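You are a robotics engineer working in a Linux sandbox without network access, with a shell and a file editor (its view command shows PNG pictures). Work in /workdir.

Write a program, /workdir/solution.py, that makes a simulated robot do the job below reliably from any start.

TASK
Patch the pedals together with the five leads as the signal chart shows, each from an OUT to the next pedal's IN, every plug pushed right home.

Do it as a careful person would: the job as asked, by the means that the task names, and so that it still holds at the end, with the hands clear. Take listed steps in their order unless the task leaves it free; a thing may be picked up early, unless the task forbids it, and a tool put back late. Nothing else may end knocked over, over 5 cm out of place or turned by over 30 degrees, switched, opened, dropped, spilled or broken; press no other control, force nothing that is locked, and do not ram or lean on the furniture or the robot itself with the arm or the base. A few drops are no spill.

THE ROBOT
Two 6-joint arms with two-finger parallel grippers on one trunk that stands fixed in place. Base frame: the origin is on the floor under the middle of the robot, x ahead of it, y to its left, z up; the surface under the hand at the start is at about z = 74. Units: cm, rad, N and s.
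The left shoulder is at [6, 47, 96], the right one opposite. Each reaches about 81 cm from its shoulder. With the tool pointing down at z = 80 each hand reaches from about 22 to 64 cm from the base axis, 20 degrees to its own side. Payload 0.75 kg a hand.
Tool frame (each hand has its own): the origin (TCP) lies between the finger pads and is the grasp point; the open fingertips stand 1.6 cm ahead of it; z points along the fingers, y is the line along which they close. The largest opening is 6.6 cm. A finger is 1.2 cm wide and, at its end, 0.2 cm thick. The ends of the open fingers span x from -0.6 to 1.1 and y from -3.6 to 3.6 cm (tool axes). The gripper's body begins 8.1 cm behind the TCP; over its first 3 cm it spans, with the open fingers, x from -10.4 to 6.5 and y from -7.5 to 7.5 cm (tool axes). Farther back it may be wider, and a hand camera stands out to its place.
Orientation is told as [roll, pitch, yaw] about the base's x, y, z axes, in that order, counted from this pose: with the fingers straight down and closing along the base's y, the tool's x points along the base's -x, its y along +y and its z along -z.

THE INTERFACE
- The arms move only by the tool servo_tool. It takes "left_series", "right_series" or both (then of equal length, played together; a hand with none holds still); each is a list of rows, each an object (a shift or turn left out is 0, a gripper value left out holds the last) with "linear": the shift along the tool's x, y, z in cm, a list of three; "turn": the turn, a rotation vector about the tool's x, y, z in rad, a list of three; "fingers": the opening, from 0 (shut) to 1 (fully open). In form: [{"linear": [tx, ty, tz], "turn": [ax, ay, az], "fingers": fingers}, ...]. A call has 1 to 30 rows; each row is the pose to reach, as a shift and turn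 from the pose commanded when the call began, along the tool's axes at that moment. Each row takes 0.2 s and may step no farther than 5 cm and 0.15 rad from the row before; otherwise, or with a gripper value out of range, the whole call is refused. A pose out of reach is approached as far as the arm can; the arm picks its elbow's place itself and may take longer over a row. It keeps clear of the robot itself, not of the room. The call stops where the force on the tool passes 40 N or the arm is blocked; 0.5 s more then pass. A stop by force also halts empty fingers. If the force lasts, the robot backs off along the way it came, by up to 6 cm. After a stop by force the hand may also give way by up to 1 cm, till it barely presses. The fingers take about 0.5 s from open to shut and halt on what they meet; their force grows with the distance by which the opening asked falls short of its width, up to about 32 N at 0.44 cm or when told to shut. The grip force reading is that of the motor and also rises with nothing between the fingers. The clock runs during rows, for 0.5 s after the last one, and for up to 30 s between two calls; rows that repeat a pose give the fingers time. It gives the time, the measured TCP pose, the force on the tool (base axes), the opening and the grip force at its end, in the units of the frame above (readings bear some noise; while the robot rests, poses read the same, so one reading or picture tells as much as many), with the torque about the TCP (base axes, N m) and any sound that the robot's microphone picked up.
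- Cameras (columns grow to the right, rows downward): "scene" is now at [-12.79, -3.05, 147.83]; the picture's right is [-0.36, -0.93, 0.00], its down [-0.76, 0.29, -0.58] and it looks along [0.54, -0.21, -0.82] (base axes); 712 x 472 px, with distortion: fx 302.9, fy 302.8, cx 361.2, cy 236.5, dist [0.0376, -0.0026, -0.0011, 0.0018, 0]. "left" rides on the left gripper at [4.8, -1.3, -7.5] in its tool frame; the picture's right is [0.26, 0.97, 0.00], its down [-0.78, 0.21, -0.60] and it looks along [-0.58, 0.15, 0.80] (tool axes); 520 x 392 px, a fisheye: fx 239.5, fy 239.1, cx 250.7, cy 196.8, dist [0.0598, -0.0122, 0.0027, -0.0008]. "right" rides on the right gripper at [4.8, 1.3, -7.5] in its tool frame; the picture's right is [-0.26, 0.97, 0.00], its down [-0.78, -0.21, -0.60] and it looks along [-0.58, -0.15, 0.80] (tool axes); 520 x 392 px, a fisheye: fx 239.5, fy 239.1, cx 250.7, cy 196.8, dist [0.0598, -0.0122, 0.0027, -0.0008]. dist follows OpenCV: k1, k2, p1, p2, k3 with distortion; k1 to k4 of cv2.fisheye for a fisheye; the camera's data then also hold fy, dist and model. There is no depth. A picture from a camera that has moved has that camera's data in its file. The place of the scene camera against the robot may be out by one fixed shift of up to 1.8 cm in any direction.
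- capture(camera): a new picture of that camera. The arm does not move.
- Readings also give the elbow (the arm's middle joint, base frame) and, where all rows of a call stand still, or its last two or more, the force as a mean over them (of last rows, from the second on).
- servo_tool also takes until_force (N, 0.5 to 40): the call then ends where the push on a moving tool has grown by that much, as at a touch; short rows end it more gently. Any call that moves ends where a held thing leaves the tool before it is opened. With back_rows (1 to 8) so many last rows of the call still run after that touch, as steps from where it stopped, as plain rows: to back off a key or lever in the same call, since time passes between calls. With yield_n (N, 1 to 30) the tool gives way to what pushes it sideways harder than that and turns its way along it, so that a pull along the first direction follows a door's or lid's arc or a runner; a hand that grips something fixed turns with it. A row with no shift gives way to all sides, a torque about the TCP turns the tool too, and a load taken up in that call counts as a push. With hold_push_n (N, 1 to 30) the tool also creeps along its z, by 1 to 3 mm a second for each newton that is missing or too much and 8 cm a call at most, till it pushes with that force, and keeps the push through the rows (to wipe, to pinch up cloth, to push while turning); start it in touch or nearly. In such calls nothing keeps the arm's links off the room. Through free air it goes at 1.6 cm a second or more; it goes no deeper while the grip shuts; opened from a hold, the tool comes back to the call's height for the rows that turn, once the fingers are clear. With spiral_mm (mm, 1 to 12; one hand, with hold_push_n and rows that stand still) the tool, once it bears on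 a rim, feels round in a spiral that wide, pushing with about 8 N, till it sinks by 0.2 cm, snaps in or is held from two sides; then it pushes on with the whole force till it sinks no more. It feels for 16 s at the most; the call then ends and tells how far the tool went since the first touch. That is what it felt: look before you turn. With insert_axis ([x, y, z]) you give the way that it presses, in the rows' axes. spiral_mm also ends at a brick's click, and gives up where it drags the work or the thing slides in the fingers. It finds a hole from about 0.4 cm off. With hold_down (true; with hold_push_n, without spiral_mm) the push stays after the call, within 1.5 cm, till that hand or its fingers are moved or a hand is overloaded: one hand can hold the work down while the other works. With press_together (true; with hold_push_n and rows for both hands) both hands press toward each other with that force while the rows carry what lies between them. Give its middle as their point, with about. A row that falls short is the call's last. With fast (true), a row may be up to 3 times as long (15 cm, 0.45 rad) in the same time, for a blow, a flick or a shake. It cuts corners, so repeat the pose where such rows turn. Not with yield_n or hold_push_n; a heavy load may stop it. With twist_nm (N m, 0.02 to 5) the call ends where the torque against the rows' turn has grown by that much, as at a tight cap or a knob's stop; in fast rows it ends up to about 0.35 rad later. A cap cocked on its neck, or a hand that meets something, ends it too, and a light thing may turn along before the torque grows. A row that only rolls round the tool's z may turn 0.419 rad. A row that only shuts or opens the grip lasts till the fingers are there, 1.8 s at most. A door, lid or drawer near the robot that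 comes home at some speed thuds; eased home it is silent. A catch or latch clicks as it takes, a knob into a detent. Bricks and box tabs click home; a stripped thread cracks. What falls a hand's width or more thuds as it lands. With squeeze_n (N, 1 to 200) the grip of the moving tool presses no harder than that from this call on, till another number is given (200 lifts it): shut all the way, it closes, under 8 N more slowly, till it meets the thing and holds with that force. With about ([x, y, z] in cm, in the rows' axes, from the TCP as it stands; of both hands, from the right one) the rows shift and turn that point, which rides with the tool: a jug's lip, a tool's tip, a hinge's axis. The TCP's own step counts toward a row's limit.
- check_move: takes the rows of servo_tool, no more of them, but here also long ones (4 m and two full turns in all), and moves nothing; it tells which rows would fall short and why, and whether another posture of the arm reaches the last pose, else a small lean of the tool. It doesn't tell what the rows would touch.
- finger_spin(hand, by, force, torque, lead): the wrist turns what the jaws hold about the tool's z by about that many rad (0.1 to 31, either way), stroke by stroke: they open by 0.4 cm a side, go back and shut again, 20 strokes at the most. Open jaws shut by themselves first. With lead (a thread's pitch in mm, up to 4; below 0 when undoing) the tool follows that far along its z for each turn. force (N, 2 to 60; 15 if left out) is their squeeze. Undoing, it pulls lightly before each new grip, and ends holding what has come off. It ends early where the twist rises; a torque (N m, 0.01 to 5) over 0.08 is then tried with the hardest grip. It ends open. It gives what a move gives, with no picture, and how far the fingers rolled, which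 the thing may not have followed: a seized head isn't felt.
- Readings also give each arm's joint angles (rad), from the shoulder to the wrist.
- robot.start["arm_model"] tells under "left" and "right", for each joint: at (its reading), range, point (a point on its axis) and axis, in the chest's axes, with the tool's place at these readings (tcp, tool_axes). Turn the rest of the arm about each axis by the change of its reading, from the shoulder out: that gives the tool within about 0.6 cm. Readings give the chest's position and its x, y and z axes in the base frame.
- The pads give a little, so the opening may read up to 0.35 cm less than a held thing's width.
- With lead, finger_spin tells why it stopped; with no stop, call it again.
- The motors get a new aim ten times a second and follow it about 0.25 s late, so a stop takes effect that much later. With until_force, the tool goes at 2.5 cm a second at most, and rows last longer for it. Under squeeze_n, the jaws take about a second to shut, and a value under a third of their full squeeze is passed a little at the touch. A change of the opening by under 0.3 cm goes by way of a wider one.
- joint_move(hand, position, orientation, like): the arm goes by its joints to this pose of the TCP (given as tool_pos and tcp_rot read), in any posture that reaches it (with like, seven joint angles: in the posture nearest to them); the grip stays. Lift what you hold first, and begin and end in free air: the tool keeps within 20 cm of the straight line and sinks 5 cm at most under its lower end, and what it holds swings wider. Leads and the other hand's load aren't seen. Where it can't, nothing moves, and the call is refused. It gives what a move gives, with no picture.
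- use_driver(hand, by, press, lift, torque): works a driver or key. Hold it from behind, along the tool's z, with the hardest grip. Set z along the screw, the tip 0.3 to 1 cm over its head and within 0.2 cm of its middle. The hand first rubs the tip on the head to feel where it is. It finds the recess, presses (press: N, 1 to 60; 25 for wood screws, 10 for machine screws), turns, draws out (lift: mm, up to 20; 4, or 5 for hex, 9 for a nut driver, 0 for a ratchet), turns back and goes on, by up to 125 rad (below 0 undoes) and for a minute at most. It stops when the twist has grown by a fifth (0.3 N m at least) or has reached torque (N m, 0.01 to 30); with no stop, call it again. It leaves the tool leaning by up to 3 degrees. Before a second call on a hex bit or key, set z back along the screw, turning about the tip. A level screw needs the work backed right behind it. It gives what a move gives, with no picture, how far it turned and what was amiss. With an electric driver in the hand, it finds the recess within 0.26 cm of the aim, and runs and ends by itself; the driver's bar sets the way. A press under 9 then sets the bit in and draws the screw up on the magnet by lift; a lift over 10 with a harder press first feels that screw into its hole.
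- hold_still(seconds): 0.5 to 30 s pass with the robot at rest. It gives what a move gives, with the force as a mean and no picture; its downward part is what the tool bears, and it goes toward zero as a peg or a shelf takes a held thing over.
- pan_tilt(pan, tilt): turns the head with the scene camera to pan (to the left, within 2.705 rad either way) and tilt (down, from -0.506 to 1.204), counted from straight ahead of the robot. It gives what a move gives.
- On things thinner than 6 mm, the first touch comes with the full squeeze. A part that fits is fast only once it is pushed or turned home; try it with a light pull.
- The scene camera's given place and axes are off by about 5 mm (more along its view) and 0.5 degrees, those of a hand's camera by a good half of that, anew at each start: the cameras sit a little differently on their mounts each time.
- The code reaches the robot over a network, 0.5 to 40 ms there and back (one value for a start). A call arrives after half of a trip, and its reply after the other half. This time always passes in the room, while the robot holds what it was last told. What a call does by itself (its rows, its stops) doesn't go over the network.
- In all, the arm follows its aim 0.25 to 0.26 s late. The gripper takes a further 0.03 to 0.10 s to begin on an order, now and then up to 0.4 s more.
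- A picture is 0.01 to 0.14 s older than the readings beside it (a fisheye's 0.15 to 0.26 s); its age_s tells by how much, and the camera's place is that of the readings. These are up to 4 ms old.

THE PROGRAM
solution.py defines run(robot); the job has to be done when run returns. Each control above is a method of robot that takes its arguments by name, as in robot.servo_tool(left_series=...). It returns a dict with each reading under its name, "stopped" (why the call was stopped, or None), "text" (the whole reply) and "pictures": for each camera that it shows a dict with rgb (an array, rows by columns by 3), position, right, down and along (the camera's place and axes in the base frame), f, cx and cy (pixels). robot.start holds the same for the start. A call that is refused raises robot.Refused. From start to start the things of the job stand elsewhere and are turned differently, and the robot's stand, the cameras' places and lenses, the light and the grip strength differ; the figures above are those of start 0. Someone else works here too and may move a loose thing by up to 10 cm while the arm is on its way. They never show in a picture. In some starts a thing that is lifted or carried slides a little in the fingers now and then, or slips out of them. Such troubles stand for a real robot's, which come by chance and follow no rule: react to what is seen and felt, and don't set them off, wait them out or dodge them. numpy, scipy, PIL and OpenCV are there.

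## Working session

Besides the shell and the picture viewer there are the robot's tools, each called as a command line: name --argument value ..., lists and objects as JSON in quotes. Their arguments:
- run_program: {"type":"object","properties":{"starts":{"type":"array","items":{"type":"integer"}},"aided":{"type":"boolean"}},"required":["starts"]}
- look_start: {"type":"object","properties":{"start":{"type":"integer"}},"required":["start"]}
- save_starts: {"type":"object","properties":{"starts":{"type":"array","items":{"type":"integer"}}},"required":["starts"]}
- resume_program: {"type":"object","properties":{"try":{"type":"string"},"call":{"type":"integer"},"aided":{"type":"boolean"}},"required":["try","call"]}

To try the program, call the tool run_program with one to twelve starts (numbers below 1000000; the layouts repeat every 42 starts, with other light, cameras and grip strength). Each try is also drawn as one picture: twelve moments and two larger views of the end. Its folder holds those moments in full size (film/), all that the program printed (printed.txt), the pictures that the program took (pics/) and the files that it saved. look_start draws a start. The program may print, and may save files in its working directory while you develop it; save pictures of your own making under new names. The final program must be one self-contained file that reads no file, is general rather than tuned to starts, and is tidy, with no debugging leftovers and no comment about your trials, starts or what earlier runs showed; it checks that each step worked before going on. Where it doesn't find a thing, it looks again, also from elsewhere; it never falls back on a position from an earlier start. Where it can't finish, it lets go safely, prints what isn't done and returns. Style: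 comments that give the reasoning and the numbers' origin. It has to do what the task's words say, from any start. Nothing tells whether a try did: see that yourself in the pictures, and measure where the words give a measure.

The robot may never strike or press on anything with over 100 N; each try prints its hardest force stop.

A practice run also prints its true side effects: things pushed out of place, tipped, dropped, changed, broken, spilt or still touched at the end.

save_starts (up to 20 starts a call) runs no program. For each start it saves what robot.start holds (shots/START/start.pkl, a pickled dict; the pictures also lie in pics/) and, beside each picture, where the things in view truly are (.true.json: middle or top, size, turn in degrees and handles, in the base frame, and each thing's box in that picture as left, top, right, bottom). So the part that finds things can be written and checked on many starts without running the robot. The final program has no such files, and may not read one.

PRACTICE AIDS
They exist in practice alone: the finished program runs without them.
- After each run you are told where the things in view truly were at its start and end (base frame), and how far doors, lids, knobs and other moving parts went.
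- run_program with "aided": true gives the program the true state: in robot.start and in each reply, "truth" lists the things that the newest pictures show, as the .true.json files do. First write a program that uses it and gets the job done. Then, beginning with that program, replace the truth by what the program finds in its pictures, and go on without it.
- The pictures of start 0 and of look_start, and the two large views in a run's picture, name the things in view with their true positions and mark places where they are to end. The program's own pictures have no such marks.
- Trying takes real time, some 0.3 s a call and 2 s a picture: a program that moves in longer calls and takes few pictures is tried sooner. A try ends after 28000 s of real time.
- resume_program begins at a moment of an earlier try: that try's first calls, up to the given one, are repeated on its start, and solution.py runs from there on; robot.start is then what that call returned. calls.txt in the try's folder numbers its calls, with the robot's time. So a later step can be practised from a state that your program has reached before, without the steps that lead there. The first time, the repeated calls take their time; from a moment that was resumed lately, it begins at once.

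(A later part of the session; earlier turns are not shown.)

View /workdir/tmp/a.png

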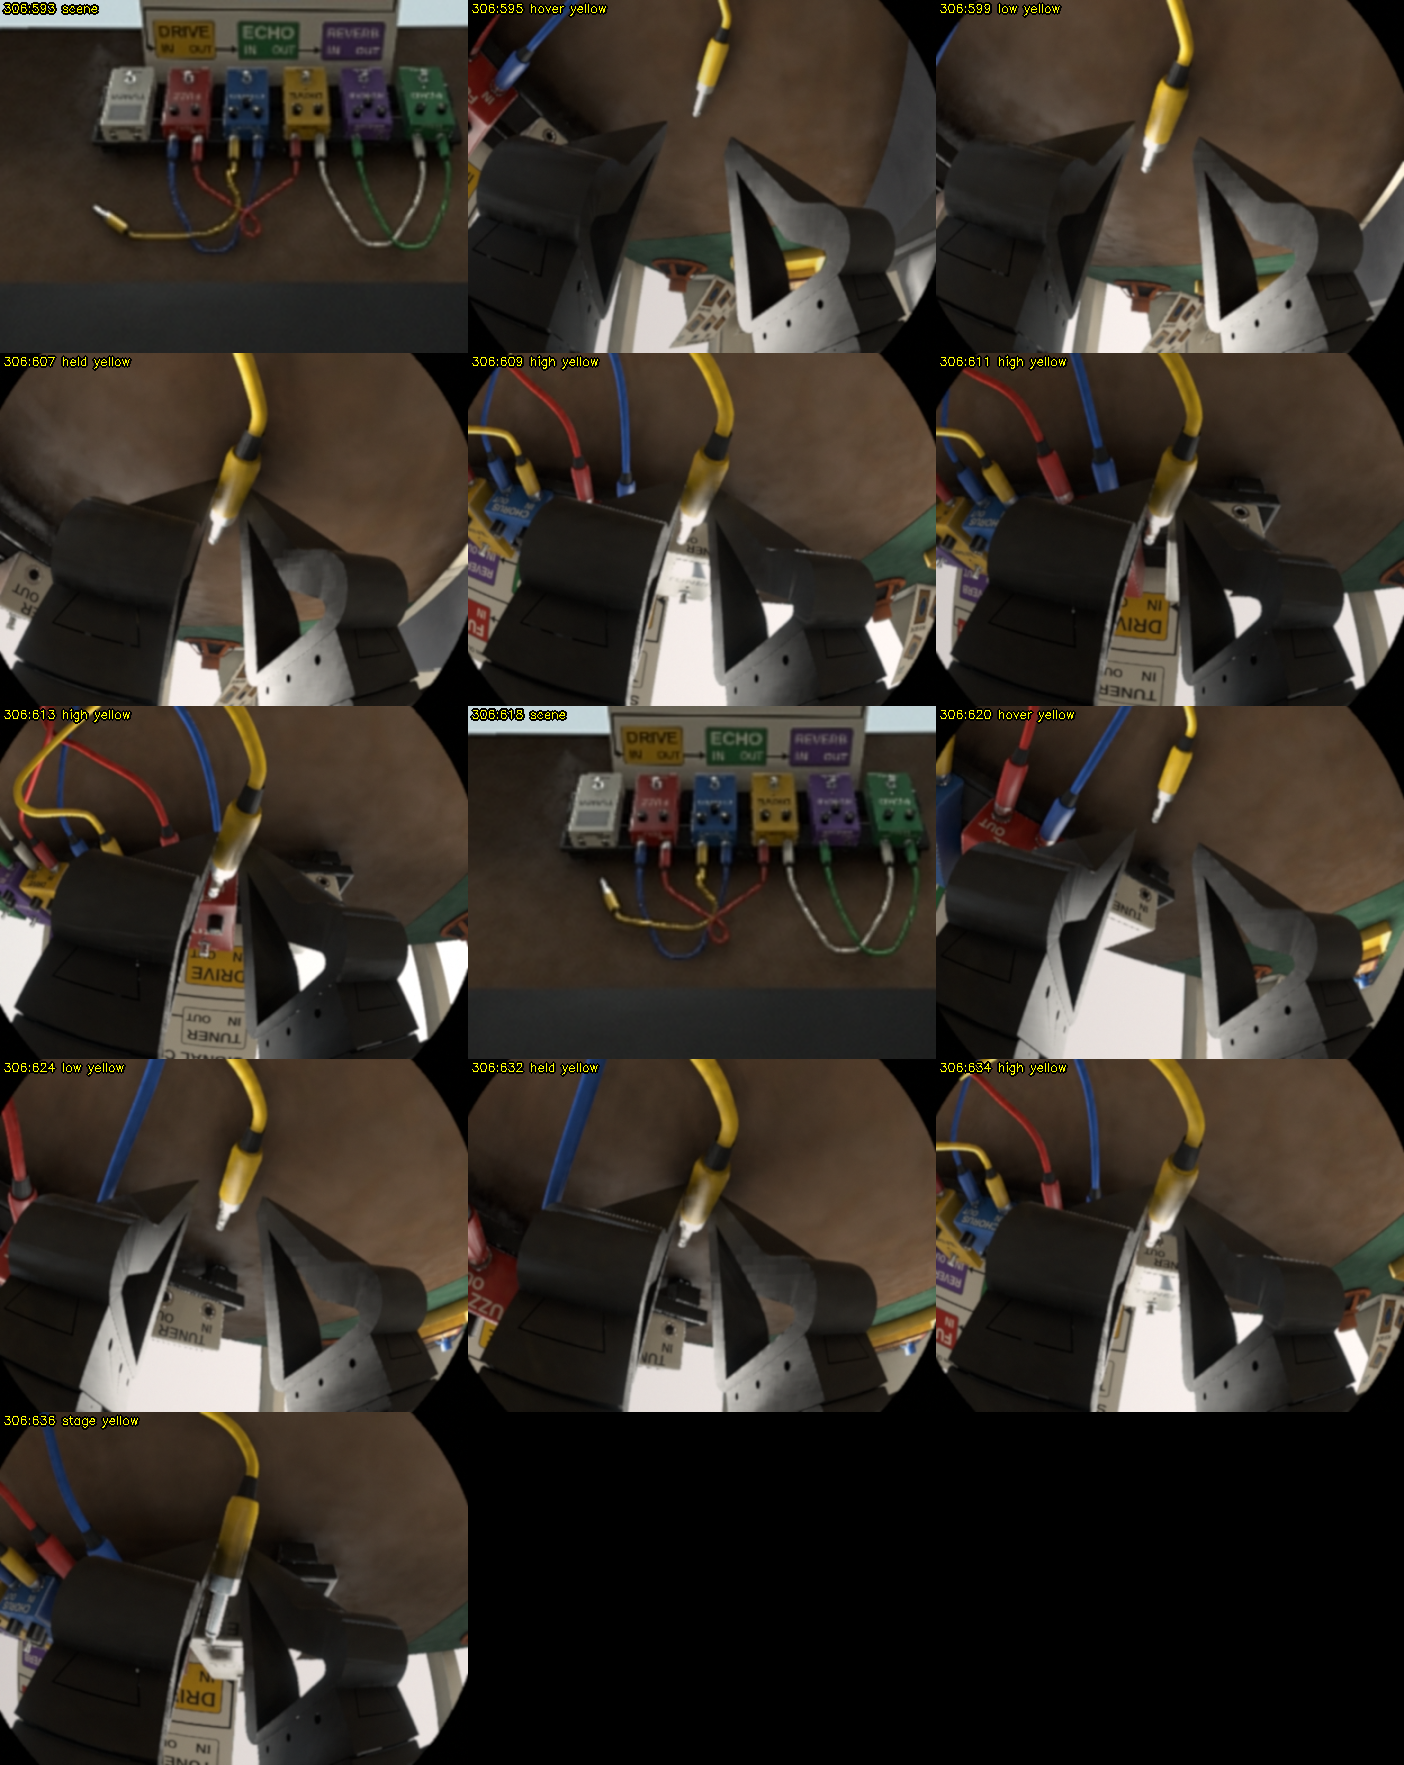

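```bash
cd /workdir && wc -l src/*.py && cat src/a_head.py src/b_vision.py
```

```text
   80 src/a_head.py
  545 src/b_vision.py
  254 src/c_arm.py
  130 src/d_plan.py
  721 src/e_job.py
 1730 total
"""Patch six pedals together with five leads, in the order that the signal chart shows.

The head camera reads the chart and finds the board and the plugs. Each arm is then calibrated on the
jacks, since its true pose is some degrees off its readings. Plug by plug: grip the barrel where it
lies (the table sets it level), line it up with the jack in the hand's camera, push till it snaps home,
let go and check it. Units are cm, rad and N; names that end in _deg are degrees.
"""
import contextlib
import copy
import functools
import itertools

import cv2
import numpy as np
from scipy.optimize import least_squares, linear_sum_assignment
from scipy.spatial.transform import Rotation

UP = np.array([0., 0., 1.])
TABLE_Z = 74.
FULL_OPENING = 6.6

# The plug, along its axis from its middle: 7 long, of which 3 go into the jack.
PLUG_RADIUS = .65
TIP = 3.5
HOME_DEPTH = 3.
GRIP = -1.5  # on the barrel, with the fingers clear of the pedal when the plug is home
CABLE, SHAFT = -5.6, 2.  # where else it can be taken up: just behind its rubber boot, and amid its shaft
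LEAD_LENGTH = 37.  # from the middle of one plug to that of the other

# The board: six pedals in a row, with IN on the left and OUT on the right of the face toward the robot.
PEDAL_PITCH = 9.2
JACK_SIDE = 1.8
JACK_HEIGHT = 4.6
BOARD_DEPTH = 11.8
BOARD_LENGTH = 57.

# Paints in middling light. Only their ratios count, so that exposure and colour cast drop out.
WOOD, METAL, RUBBER = (77, 61, 47), (205, 200, 190), (36, 34, 32)
LEADS = {'red': (160, 58, 50), 'yellow': (180, 147, 50), 'blue': (55, 84, 138),
         'white': (190, 185, 170), 'green': (54, 114, 68)}
PEDALS = {'TUNER': (125, 120, 102), 'FUZZ': (122, 34, 26), 'CHORUS': (31, 59, 94),
          'DRIVE': (132, 95, 12), 'REVERB': (66, 44, 80), 'ECHO': (34, 72, 40)}
RING, HOLE = (88, 79, 69), (26, 24, 20)


class Trouble(Exception):
    """A step did not work; the text tells what was seen or felt."""


# ---------------------------------------------------------------- geometry

def turned(vector):
    return cv2.Rodrigues(np.asarray(vector, float))[0]


def turn_of(matrix):
    return Rotation.from_matrix(matrix).as_rotvec()


def ahead(heading):
    """The level unit vector at this heading (or one for each of several headings)."""
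    return np.stack([np.cos(heading), np.sin(heading), 0 * np.asarray(heading)], -1)


def leftward(heading):
    return ahead(np.asarray(heading) + np.pi / 2)


def wrapped(angle):
    return (angle + np.pi) % (2 * np.pi) - np.pi


def span(low, high, step):
    """Evenly spaced values from low to high, about one step apart."""
    return np.linspace(low, high, int(round(abs(high - low) / step)) + 1)


def grid(*axes):
    return np.array(list(itertools.product(*axes)), float)


# ---------------------------------------------------------------- pictures and template matching

def tint(rgb):
    """Red against green, blue against yellow, and brightness, all as logarithms.

    Light then only adds a constant. Brightness gets less weight, as shadows and glare upset it, and
    the 8 levels added keep the grain of dark pixels down.
    """
    r, g, b = np.moveaxis(np.log(np.asarray(rgb, np.float32) + 8), -1, 0)
    return np.stack([r - g, b - (r + g) / 2, .2 * (r + g + b)], -1)


class View:
    """A picture with its camera's pose. The fourth channel is 1 where the room can be seen."""

    def __init__(self, picture):
        self.lens = picture
        self.eye = np.array(picture['position'], float)
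        self.axes = np.array([picture['right'], picture['down'], picture['along']], float).T
        rows, columns = np.indices(picture['rgb'].shape[:2])
        lit = np.hypot(columns - picture['cx'], rows - picture['cy']) < 1.17 * picture['f']  # a fisheye's circle
        self.image = np.dstack([tint(picture['rgb']), lit | (picture['model'] != 'fisheye')]).astype(np.float32)

    def project(self, points, eye=None, axes=None):
        eye, axes = (self.eye, self.axes) if eye is None else (eye, axes)
        x, y, z = np.moveaxis((points - eye) @ axes, -1, 0)
        k = self.lens['dist']
        if self.lens['model'] == 'fisheye':
            radius = np.hypot(x, y) + 1e-9
            angle = np.arctan2(radius, z)
            a2 = angle * angle
            scale = angle * (1 + a2 * (k[0] + a2 * (k[1] + a2 * (k[2] + a2 * k[3])))) / radius
            x, y = x * scale, y * scale
        else:
            x, y = x / np.maximum(z, 1), y / np.maximum(z, 1)
            r2 = x * x + y * y
            scale = 1 + r2 * (k[0] + r2 * (k[1] + r2 * k[4]))
            x, y = (x * scale + 2 * k[2] * x * y + k[3] * (r2 + 2 * x * x),
                    y * scale + 2 * k[3] * x * y + k[2] * (r2 + 2 * y * y))
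        return np.stack([x * self.lens['f'] + self.lens['cx'], y * self.lens['fy'] + self.lens['cy']], -1)

    def sample(self, points):
        """The picture at a two-dimensional array of points of the room."""
        return cv2.remap(self.image, self.project(points).astype(np.float32), None, cv2.INTER_LINEAR)

    def silhouette(self, corners):
        """The pixels that the convex body with these corners covers. Its edges bend in the picture."""
        share = np.linspace(0, 1, 6)[:, None, None, None]
        edges = (share * corners[:, None] + (1 - share) * corners[None]).reshape(-1, 3)
        # The lens model would fold what lies behind the camera back into the picture.
        edges = edges[(edges - self.eye) @ self.axes[:, 2] > .05 * np.linalg.norm(edges - self.eye, axis=1)]
        covered = np.zeros(self.image.shape[:2], np.uint8)
        if len(edges):
            cv2.fillConvexPoly(covered, cv2.convexHull(np.rint(8 * self.project(edges)).astype(np.int32)), 1, shift=3)
        return covered

    def hide(self, corners):
        self.image[self.silhouette(corners) > 0, 3] = 0

    def hide_long(self, corners):
        """Hide a box that is long from left to right slice by slice, as its outline is not convex in a fisheye."""
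        ends = corners[np.argsort(corners[:, 1])].reshape(2, -1, 3)
        faces = np.linspace(*(end[np.lexsort(end.T[::2])] for end in ends), 13)
        for near, far in zip(faces, faces[1:]):
            self.hide(np.vstack([near, far]))


def likeness(seen, template):
    """Correlation (at most 1) of each row of samples with the template, over what can be seen.

    The floors under the variances make faint or mostly hidden matches score low.
    """
    w = seen[..., 3] / len(template)
    share = w.sum(1, keepdims=True) + 1e-6
    weighted = seen[..., :3] * w[..., None]
    sum_seen, sum_template = weighted.sum(1), w @ template
    both = weighted.reshape(len(w), -1) @ template.ravel() - (sum_seen * sum_template / share).sum(1)
    spread = np.einsum('mnc,mnc->m', weighted, seen[..., :3]) - (sum_seen ** 2 / share).sum(1)
    own = w @ (template ** 2).sum(1) - (sum_template ** 2 / share).sum(1)
    return both / np.sqrt((spread + .004) * (own + .1 * template.var(0).sum()))


def climb(score, starts, steps, halvings=3):
    """The best of some starting poses, bettered by a pattern search: (pose, its score)."""
    starts = np.atleast_2d(starts)
    values = np.concatenate([score(part) for part in np.array_split(starts, len(starts) // 500 + 1)])
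    best, value = starts[values.argmax()], values.max()
    pattern = grid(*[(0, -step, step) if step else (0,) for step in steps])
    for _ in range(4 * halvings):
        values = score(best + pattern)
        best, value = best + pattern[values.argmax()], values.max()
        if values.argmax() == 0:
            pattern, halvings = pattern / 2, halvings - 1
            if not halvings:
                break
    return best, float(value)


def laid(poses, points):
    """Points given as (ahead, left, up), put down at each of the poses (x, y, z, heading)."""
    poses = np.atleast_2d(poses)
    frames = np.stack([ahead(poses[:, 3]), leftward(poses[:, 3]), np.tile(UP, (len(poses), 1))], 1)
    return poses[:, None, :3] + points @ frames


def cells(low, high, step):
    """Where to draw a template from low to high: three times as finely as it is sampled."""
    count = 3 * int(round((high - low) / step))
    return low + (np.arange(count) + .5) * (high - low) / count


def thinned(drawn):
    return drawn[1::3, 1::3].reshape(-1, drawn.shape[-1]).astype(np.float32)


def as_seen(drawn, pixel):
    """The tints of a drawing as a camera gives them: it blurs colour more than brightness.

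    pixel is the size of one of the camera's pixels in cells of the drawing.
    """
    tints = tint(cv2.GaussianBlur(drawn, None, max(.7 * pixel, 1), borderType=cv2.BORDER_REPLICATE))
    tints[..., :2] = cv2.GaussianBlur(tints, None, 1.2 * pixel, borderType=cv2.BORDER_REPLICATE)[..., :2]
    return thinned(tints)


def paint_map(tints, paint, ground):
    """How much each pixel is of this paint rather than of the ground, from 0 to 1."""
    wanted, seen = tint(paint) - tint(WOOD), tints[..., :3] - ground
    weights = np.array([1, 1, 1.5 if np.hypot(*tint(paint)[:2]) < .25 else .1], np.float32)
    wanted, seen = wanted * weights, seen * weights
    along = seen @ wanted / (wanted @ wanted)
    aside = np.linalg.norm(seen - along[..., None] * wanted, axis=-1) / np.linalg.norm(wanted)
    return np.clip(1.8 * along - 2 * aside, 0, 1)


# ---------------------------------------------------------------- plugs

def plug_template(eye, pose, lead, step):
    """Sample points on the level plane through a plug's axis, and the tints that the eye sees there."""
    parts = ((.5, TIP, .32, METAL), (-.1, .5, PLUG_RADIUS, METAL), (-3.5, -.1, PLUG_RADIUS, LEADS[lead]),
             (-4.5, -3.5, .42, RUBBER), (-7, -4.5, .23, LEADS[lead]))
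    along, aside = np.meshgrid(cells(-5.8, 4.8, step), cells(-1.25, 1.25, step))
    offset = eye - pose[:3]
    eye_along, eye_aside = offset @ ahead(pose[3]), offset @ leftward(pose[3])
    drawn = np.tile(np.float32(WOOD), along.shape + (1,))
    for height in span(-.6, .6, .1):
        at = along + (eye_along - along) * height / offset[2]
        radius = np.hypot(aside + (eye_aside - aside) * height / offset[2], height)
        for back, front, limit, paint in parts:
            drawn[(at > back) & (at <= front) & (radius < limit)] = paint
    return thinned(np.dstack([along, aside, 0 * along])), as_seen(drawn, 3 * np.linalg.norm(offset) / 270 / step)


def only_lead(view, lead, points):
    """A copy of the view in which other paint counts as hidden. Most of the points must show bare table.

    What belongs to the lead has the hue of its paint, of grey or of the table, or a mix of two of them.
    """
    table = view.sample(points[None])[0]
    table = table[table[:, 3] >= table[:, 3].max(), :2]
    hue = view.image[..., :2] - np.median(table, 0)
    grey, own = (tint(METAL) - tint(WOOD))[:2], 1.5 * (tint(LEADS[lead]) - tint(WOOD))[:2]
    foreign = np.inf
    for start, way in [(0, grey)] + [(0, own), (grey, own - grey)] * (lead != 'white'):
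        nearest = start + np.clip((hue - start) @ way / (way @ way), 0, 1)[..., None] * way
        foreign = np.minimum(foreign, np.linalg.norm(hue - nearest, axis=-1))
    result = copy.copy(view)
    result.image = np.dstack([view.image[..., :3], view.image[..., 3] * np.clip(2 - foreign / .15, 0, 1)])
    return result


def behind(pose):
    """Points of the table behind a plug, where a hand's camera sees it past the fingers."""
    return laid(np.r_[pose[:2], TABLE_Z, pose[3]], grid(span(-9, 0, .5), span(-6, 6, .5), [0]))[0]


def plug_scorer(view, points, template):
    """A function that scores the poses of a plug. It loses much by a hidden barrel, a little by a hidden shaft."""
    along, aside = points[:, 0], np.abs(points[:, 1])
    barrel, shaft = (np.abs(along + 1.8) < 1.5) & (aside < .5), (np.abs(along - 2) < 1.5) & (aside < .35)

    def score(poses):
        seen = view.sample(laid(poses, points))
        shown = np.minimum(1.6 * seen[:, barrel, 3].mean(1), 1) ** .5 * (.8 + .2 * seen[:, shaft, 3].mean(1))
        return shown * likeness(seen, template)

    return score


def match_plug(view, lead, pose, reach, swing, step, fine):
    """The plug of this lead within reach and swing of the pose: (pose, score)."""
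    shifts = span(-reach, reach, .4)
    starts = pose + grid(shifts, shifts, [0], span(-swing, swing, .15))
    pose, _ = climb(plug_scorer(view, *plug_template(view.eye, pose, lead, step)), starts, (.2, .2, 0, .06), 2)
    return climb(plug_scorer(view, *plug_template(view.eye, pose, lead, fine)), pose, (.1, .1, 0, .03))


def rival_score(view, pose):
    """How well a coloured plug fits where a white one seems to lie. Metal and glare can pass for white."""
    back = np.r_[pose[:3] - 1.6 * ahead(pose[3]), pose[3]]
    rivals = [match_plug(only_lead(view, lead, behind(pose)), lead, back, 1.6, 0, .3, .2)
              for lead in LEADS if lead != 'white']
    return max(score * (abs((rival - pose)[:3] @ leftward(pose[3])) < .6) for rival, score in rivals)


def match_bent(view, pose, looks, starts, steps):
    """A plug off the table, near a level pose: ((ahead, left, swing, nod), score).

    It swings and nods about the place where it is gripped. looks are (points, tints), matched together.
    """
    def score(changes):
        shift, bend = np.insert(changes[:, None, :2], 2, 0, -1), np.insert(changes[:, None, 2:], 0, 0, -1)
        return np.mean([likeness(view.sample(laid(pose, points + shift + (points[:, :1] - GRIP) * bend)), tints)
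                        for points, tints in looks], 0)

    return climb(score, starts, steps)


def plug_corners(pose, front=TIP):
    """Two boxes, around a plug's barrel and around its shaft."""
    return [laid(pose, grid(ends, (-half, half), (-half, half)))[0]
            for ends, half in (((-4.5, .5), .62), ((.5, front), .33))]


def find_plugs(view, lead, low, high):
    """Likely plugs of a lead on the table between two corners, best first, as (pose, score)."""
    step = .25
    x, y = np.meshgrid(span(low[0], high[0], step), span(low[1], high[1], step))
    table = np.dstack([x, y, np.full(x.shape, TABLE_Z + PLUG_RADIUS)])
    seen, view = view.sample(table), only_lead(view, lead, table[::6, ::6].reshape(-1, 3))
    # The table's own tint varies with the light, so it is taken from the 8 cm around each place.
    levels = np.clip((seen[::2, ::2, :3] - tint(WOOD)) * 80 + 128, 0, 255).astype(np.uint8)
    ground = cv2.resize((cv2.medianBlur(levels, 17) - np.float32(128)) / 80 + tint(WOOD), x.shape[::-1])
    paint = paint_map(seen, LEADS[lead], ground) * seen[..., 3]
    blobs = cv2.GaussianBlur(paint, None, 2.5) - cv2.GaussianBlur(paint, None, 8)
    found = []
    for _ in range(16 if lead == 'white' else 6):  # the metal of all ten plugs passes for white
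        peak = np.unravel_index(blobs.argmax(), blobs.shape)
        if blobs[peak] < .08:
            break
< truncated lines 329-355 >
...en[..., 2] > ground[2] - .05)  # black rubber has a bluish tint
    owner = np.argmax([np.full(x.shape, .5)] + [paint_map(seen, LEADS[lead], ground) * lit for lead in leads], 0)
    paints = [cv2.GaussianBlur(np.float32(owner == k), None, 1.2) for k in (1, 2)]

    def both_ways(paint, angle, length):
        shift = np.rint(length / step * ahead(angle)[1::-1]).astype(int)
        return np.minimum(np.roll(paint, shift, (0, 1)), np.roll(paint, -shift, (0, 1)))

    # The upper cable runs through the point, and the lower one shows on both sides, at an angle to it.
    angles, scores = span(0, np.pi, .1)[1:], []
    for above, below in (paints, paints[::-1]):
        through = [np.minimum(above, both_ways(above, angle, .8)) for angle in angles]
        broken = np.array([np.maximum(both_ways(below, angle, .8), both_ways(below, angle, 1.3)) for angle in angles])
        scores.append(np.max([np.minimum(through[k], broken[np.abs(np.sin(angles - angle)) > .35].max(0))
                              for k, angle in enumerate(angles)], 0) - below)
    scores, found = np.array(scores), []
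    while scores.max() > .5:
        upper, *peak = np.unravel_index(scores.argmax(), scores.shape)
        point = np.array([x[tuple(peak)], y[tuple(peak)]])
        found.append((leads[upper], leads[1 - upper], point))
        distance = np.hypot(x - point[0], y - point[1])
        scores[upper, distance < 2] = scores[1 - upper, distance < 1] = 0
    return found


def free_grip(view, pose, failed):
    """Where along a plug's barrel, and how wide open, the fingertips come down on the least of other leads."""
    along, aside = np.meshgrid(span(-5, 1, .1), span(-3, 3, .1))
    points = np.dstack([along, aside, 0 * along])
    seen = view.sample(laid(pose, points.reshape(-1, 3)).reshape(points.shape))
    ground = np.median(seen[(np.abs(aside) > .8) & (seen[..., 3] > 0), :3], 0)
    busy = np.max([paint_map(seen, paint, ground) for paint in LEADS.values()], 0) * seen[..., 3] > .5
    choices = []
    for place, opening in grid((GRIP + .3, GRIP, GRIP - .4, GRIP - .8, GRIP - 1.2), (2.5, 2, 1.6)):
        under = (np.abs(along - place) < .9) & (np.abs(aside) > .85) & (np.abs(aside) < opening / 2 + .5)
        area = .01 * np.sum(busy & under)
        choices.append((area + .05 * abs(place - GRIP) - .06 * opening + .2 * failed.count(place), place, opening))
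    return min(choices)[1:]


# ---------------------------------------------------------------- the board and the chart

class Board:
    """The row of pedals. Its pose is that of the middle of the line of jacks, facing into them.

    Jack 2k is the IN and jack 2k + 1 the OUT of the k-th pedal from the left.
    """

    def __init__(self, pose, pedals):
        self.pose, self.pedals = np.array(pose, float), pedals

    @staticmethod
    def offset(jack):
        return (2.5 - jack // 2) * PEDAL_PITCH + JACK_SIDE * (1 - 2 * (jack % 2))

    def jack(self, jack):
        return self.pose[:3] + self.offset(jack) * leftward(self.pose[3])

    def local(self, points):
        """Points as (past the jacks, to the left, above them)."""
        return (points - self.pose[:3]) @ np.array([ahead(self.pose[3]), leftward(self.pose[3]), UP]).T

    def covers(self, point):
        depth, left, _ = self.local(point)
        return -1 < depth < BOARD_DEPTH and abs(left) < BOARD_LENGTH / 2

    def corners(self, margin=0.):
        half = BOARD_LENGTH / 2 + margin
        box = grid((-margin, BOARD_DEPTH + margin), (-half, half), (-JACK_HEIGHT, 3.2))
        return laid(self.pose, box)[0]

    def plug(self, jack, depth=HOME_DEPTH, left=0., up=0.):
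        """The pose of a plug whose tip is this deep in a jack, and so much to its left and above it."""
        return np.r_[laid(self.pose, np.array([[depth - TIP, self.offset(jack) + left, up]]))[0, 0], self.pose[3]]

    def name(self, jack):
        return f"{self.pedals[jack // 2]} {('IN', 'OUT')[jack % 2]}"


def match_board(view, board):
    """The board near a rough pose, as the head camera sees its pedals' faces and tops: (board, score)."""
    points, paints = [], []
    outline = [(.2, b, b > -.9) for b in span(-2.1, 2.7, .6)] + [(a, 3.1, True) for a in span(1, 10, 1.5)]
    for (depth, height, painted), aside in itertools.product(outline, span(-27.6, 27.6, .4)):
        pedal = int(np.clip(3 - aside / PEDAL_PITCH, 0, 5))
        inside = abs(aside - (2.5 - pedal) * PEDAL_PITCH) < 3.4
        points.append((depth, aside, height))
        paints.append(PEDALS[board.pedals[pedal]] if painted and inside else RUBBER)
    points, template = np.array(points), tint(paints)
    shifts = span(-3, 3, 1.5)
    pose, score = climb(lambda poses: likeness(view.sample(laid(poses, points)), template),
                        board.pose + grid(shifts, shifts, [0], span(-.09, .09, .06)), (.5, .5, .8, .016), 4)
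    return Board(pose, board.pedals), score


def follow_board(view, board, first_view, first_board, reach):
    """Where the pedals' tops have got to since the first picture: (board, score). No lead hides them."""
    points = grid(span(-.2, BOARD_DEPTH, .6), span(-BOARD_LENGTH / 2, BOARD_LENGTH / 2, .6), [3.1])
    template = first_view.sample(laid(first_board.pose, points))[0, :, :3]
    shifts = span(-reach, reach, 1.5)
    pose, score = climb(lambda poses: likeness(view.sample(laid(poses, points)), template),
                        board.pose + grid(shifts, shifts, [0], span(-reach, reach, 2) * .03), (.5, .5, 0, .016), 5)
    return Board(pose, board.pedals), score


def find_board(view):
    """Search the table for six painted tops in a row, and tell the pedals by their paint: (board, score)."""
    step, best = .46, (-np.inf,)
    pitch = round(PEDAL_PITCH / step)
    along, aside = np.meshgrid(span(-22, 22, step), np.arange(130, -131, -1) * step, indexing='ij')
    for heading in span(-.4, .4, .05):
        origin = np.array([52, 0, TABLE_Z + JACK_HEIGHT, heading])
        points = np.dstack([along, aside, np.full(along.shape, 3.1)])
        seen = view.sample(laid(origin, points.reshape(-1, 3)).reshape(points.shape))
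        ground = np.median(seen[:along.shape[0] // 3, 60:-60, :3], (0, 1))
        fits = []
        for paint in PEDALS.values():
            painted = paint_map(seen, paint, ground) * seen[..., 3]
            top = cv2.blur(painted, (13, 28))
            fits.append(top - np.maximum(np.roll(top, pitch, 1), np.roll(top, -pitch, 1)) * .7)
        slots = np.stack([np.array(fits)[..., k * pitch:along.shape[1] - (5 - k) * pitch] for k in range(6)])
        total = slots.max(1).sum(0) + slots.max(0).sum(0)
        row, column = np.unravel_index(total.argmax(), total.shape)
        if total[row, column] > best[0]:
            middle = laid(origin, np.array([[along[row, 0] - 4, aside[0, column] - 2.5 * PEDAL_PITCH, 0]]))
            best = total[row, column], np.r_[middle[0, 0], heading], slots[..., row, column]
    order = linear_sum_assignment(-best[2])[1]
    return match_board(view, Board(best[1], [list(PEDALS)[k] for k in order]))


def read_chart(view, board):
    """The pedals in the chart's order, or None if it can't be made out.

    The chart stands behind the board. It has two rows of three boxes, to be read like text, each in
    its pedal's paint; the white pedal's box is bare paper, so it is the one left over.
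    """
    view.hide(board.corners(.5))
    step = .4
    height, aside = np.meshgrid(span(30, -8, step), span(38, -38, step), indexing='ij')
    points = np.dstack([np.full(height.shape, 23.), aside, height])
    seen = view.sample(laid(board.pose, points.reshape(-1, 3)).reshape(points.shape))
    ground = tint(PEDALS['TUNER'])
    paper = (np.linalg.norm(seen[..., :2] - ground[:2], axis=-1) < .2) * seen[..., 3]
    boxes = {}
    for name, paint in PEDALS.items():
        wanted = (tint(paint) - ground)[:2]
        if not wanted.any():
            continue
        along = (seen[..., :2] - ground[:2]) @ wanted / (wanted @ wanted)
        off = np.linalg.norm(seen[..., :2] - ground[:2] - along[..., None] * wanted, axis=-1)
        painted = np.clip(2 * along - 5 * off / np.linalg.norm(wanted), 0, 1) * seen[..., 3]
        # A box is about 11 by 8 and has paper around it, unlike a bench top of the same paint.
        fit = cv2.blur(painted, (25, 17)) - 1.5 * cv2.blur(painted, (55, 41))
        fit *= cv2.blur(paper.astype(np.float32), (55, 41)) > .25
        peak = np.unravel_index(fit.argmax(), fit.shape)
        if fit[peak] < .15:
            return None
        boxes[name] = np.array([-height[peak], -aside[peak]])
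    places = np.array(list(boxes.values()))
    size = np.ptp(places, axis=0)
    places = (places - places.min(0)) / np.maximum(size, 1) * (1, 2)
    slots = (np.rint(places) @ (3, 1)).astype(int).tolist()
    if len(set(slots)) < 5 or np.abs(places - np.rint(places)).max() > .35 or size[0] < 6:
        return None
    bare = next(name for name in PEDALS if name not in boxes)
    return [dict(zip(slots, boxes)).get(slot, bare) for slot in range(6)]


def face_template(eye, board, pedal, low, high, step):
    """Points between two corners (left, up) of a pedal's face, from its middle, and their tints."""
    name = board.pedals[pedal]
    eye = board.local(eye) - (0, (2.5 - pedal) * PEDAL_PITCH, 0)
    aside, height = np.meshgrid(cells(low[0], high[0], step), cells(low[1], high[1], step))

    def deeper(depth):
        return aside + (eye[1] - aside) * depth / eye[0], height + (eye[2] - height) * depth / eye[0]

    # The samples lie in the plane of the rings, which stand 0.2 proud of the face.
    a, b = deeper(.2)
    paint = np.float32(PEDALS[name])
    ink = np.float32(RUBBER if name in ('TUNER', 'DRIVE') else PEDALS['TUNER'])
    cover = .35 * (np.abs(a) < .32 * len(name)) * (np.abs(b - 2.2) < .37)
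    for label, middle, half in (('IN', JACK_SIDE, .43), ('OUT', -JACK_SIDE, .92)):
        letters = cv2.putText(np.zeros((60, 140), np.uint8), label, (10, 50), cv2.FONT_HERSHEY_SIMPLEX, 1.5, 255, 7)
        left, top, width, tall = cv2.boundingRect(letters)
        where = np.dstack([left + width * (middle + half - a) / (2 * half), top + tall * (1.63 - b) / .63])
        cover = cover + cv2.remap(letters, where.astype(np.float32), None, cv2.INTER_LINEAR) / 255
    drawn = (paint + cover[..., None] * (ink - paint)).astype(np.float32)
    drawn[(np.abs(a) > 3.35) | (b < -.9)] = HOLE
    for depth in (.2, .1, 0):
        a, b = deeper(depth)
        drawn[np.hypot(np.abs(a) - JACK_SIDE, b) < .7] = RING
    drawn[np.hypot(np.abs(aside) - JACK_SIDE, height) < .32] = HOLE
    points = np.dstack([0 * aside, aside + (2.5 - pedal) * PEDAL_PITCH, height])
    return thinned(points), as_seen(drawn, 3 * np.linalg.norm(eye) / 240 / step)


def match_face(view, board, pedal, low, high, step, start, reach):
    """The shift (left, up) at which a part of a pedal's face fits best: (shift, score)."""
    points, template = face_template(view.eye, board, pedal, low, high, step)

    def score(shifts):
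        return likeness(view.sample(laid(board.pose, points + np.c_[0 * shifts[:, 0], shifts][:, None])), template)

    shifts = span(-reach, reach, 1.7 * step)
    return climb(score, start + grid(shifts, shifts), (step, step), 4)


def find_jacks(view, board, reach, filled=()):
    """The jacks in a hand's picture, within reach of where they should be: {jack: (pixel, its doubt)}.

    A free jack is told by its ring, a filled one less exactly by the whole face of its pedal.
    """
    found = {}
    for pedal in range(6):
        sight = (board.jack(2 * pedal) + board.jack(2 * pedal + 1)) / 2 - view.eye
        distance = np.linalg.norm(sight)
        if min(sight @ ahead(board.pose[3]), sight @ view.axes[:, 2]) < .5 * distance or distance > 32:
            continue
        shift, score = match_face(view, board, pedal, (-3.9, -1.6), (3.9, 2.8), .25, np.zeros(2), reach)
        for jack, middle in ((2 * pedal, JACK_SIDE), (2 * pedal + 1, -JACK_SIDE)):
            if jack in filled and score > .6:
                found[jack] = view.project(board.jack(jack) + shift @ (leftward(board.pose[3]), UP)), 3.
            elif jack not in filled and score > .45:
                fine, fit = match_face(view, board, pedal, (middle - 1.3, -1.1), (middle + 1.3, 1.8), .1, shift, .35)
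                ring = board.jack(jack) + fine @ (leftward(board.pose[3]), UP)
                around = ring + grid((-.4, .4), (-.4, .4), (-.4, .4))
                if fit > .6 and view.sample(around[None])[..., 3].mean() > .7:
                    found[jack] = view.project(ring), .7
    return found


def fit_board(view, board, rings):
    """The board, slid on the table so that its jacks fall on the rings that were found."""
    def moved(change):
        return Board(board.pose + (change[0], change[1], 0, change[2]), board.pedals)

    def misses(change):
        seen = [(view.project(moved(change).jack(jack)) - pixel) / doubt for jack, (pixel, doubt) in rings.items()]
        return np.r_[np.ravel(seen), change / (2, 2, .02)]

    return moved(least_squares(misses, np.zeros(3), loss='soft_l1').x)


# ---------------------------------------------------------------- the fingers

# Cuts through a finger as its camera sees it, in tool axes: z, from x to x, and from y to y beyond the pad.
FINGER = ((1.7, -.15, .75, 0, .17), (-2.5, -1.55, 1.5, .43, 2.35), (-4.3, -2.2, 2.65, .68, 2.5),
          (-7.9, -2.95, 1.65, .78, 2.8))


def finger_pieces(opening, side):
    cuts = [[(x, side * (opening / 2 + y), z) for x in (front, back) for y in (inner, outer)]
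            for z, front, back, inner, outer in FINGER]
    return [np.array(lower + upper) for lower, upper in zip(cuts, cuts[1:])]


def camera_shift(views, openings):
    """How far a hand's camera truly sits from its given place, or None if the fingertips don't show.

    The two views, in tool axes, differ only in the opening, so their difference shows four fingertips.
    """
    change = cv2.GaussianBlur(views[0].image - views[1].image, None, .8)
    change = np.tanh(np.linalg.norm(change, axis=-1) / .15)
    view, tips, seen = views[0], [], []
    for opening, side in itertools.product(openings, (1, -1)):
        tips.append((FINGER[0][2], side * opening / 2, FINGER[0][0]))
        pixel = view.project(np.array(tips[-1]))
        u, v = np.rint(pixel).astype(int)
        wedge = cv2.GaussianBlur(np.float32(view.silhouette(finger_pieces(opening, side)[0])), None, 1)
        fit = cv2.matchTemplate(change[v - 42:v + 52, u - 52:u + 52], wedge[v - 12:v + 22, u - 22:u + 22],
                                cv2.TM_CCOEFF_NORMED)
        seen.append(pixel + cv2.minMaxLoc(cv2.resize(fit, None, fx=4, fy=4, interpolation=cv2.INTER_CUBIC))[3]
                    / np.array(4) - 30.375)
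    result = least_squares(lambda shift: (view.project(np.array(tips) - shift) - seen).ravel(), np.zeros(3))
    say('fingers', result.x, result.fun.round(1))  #D
    return result.x if np.abs(result.fun).max() < 3.5 else None
```

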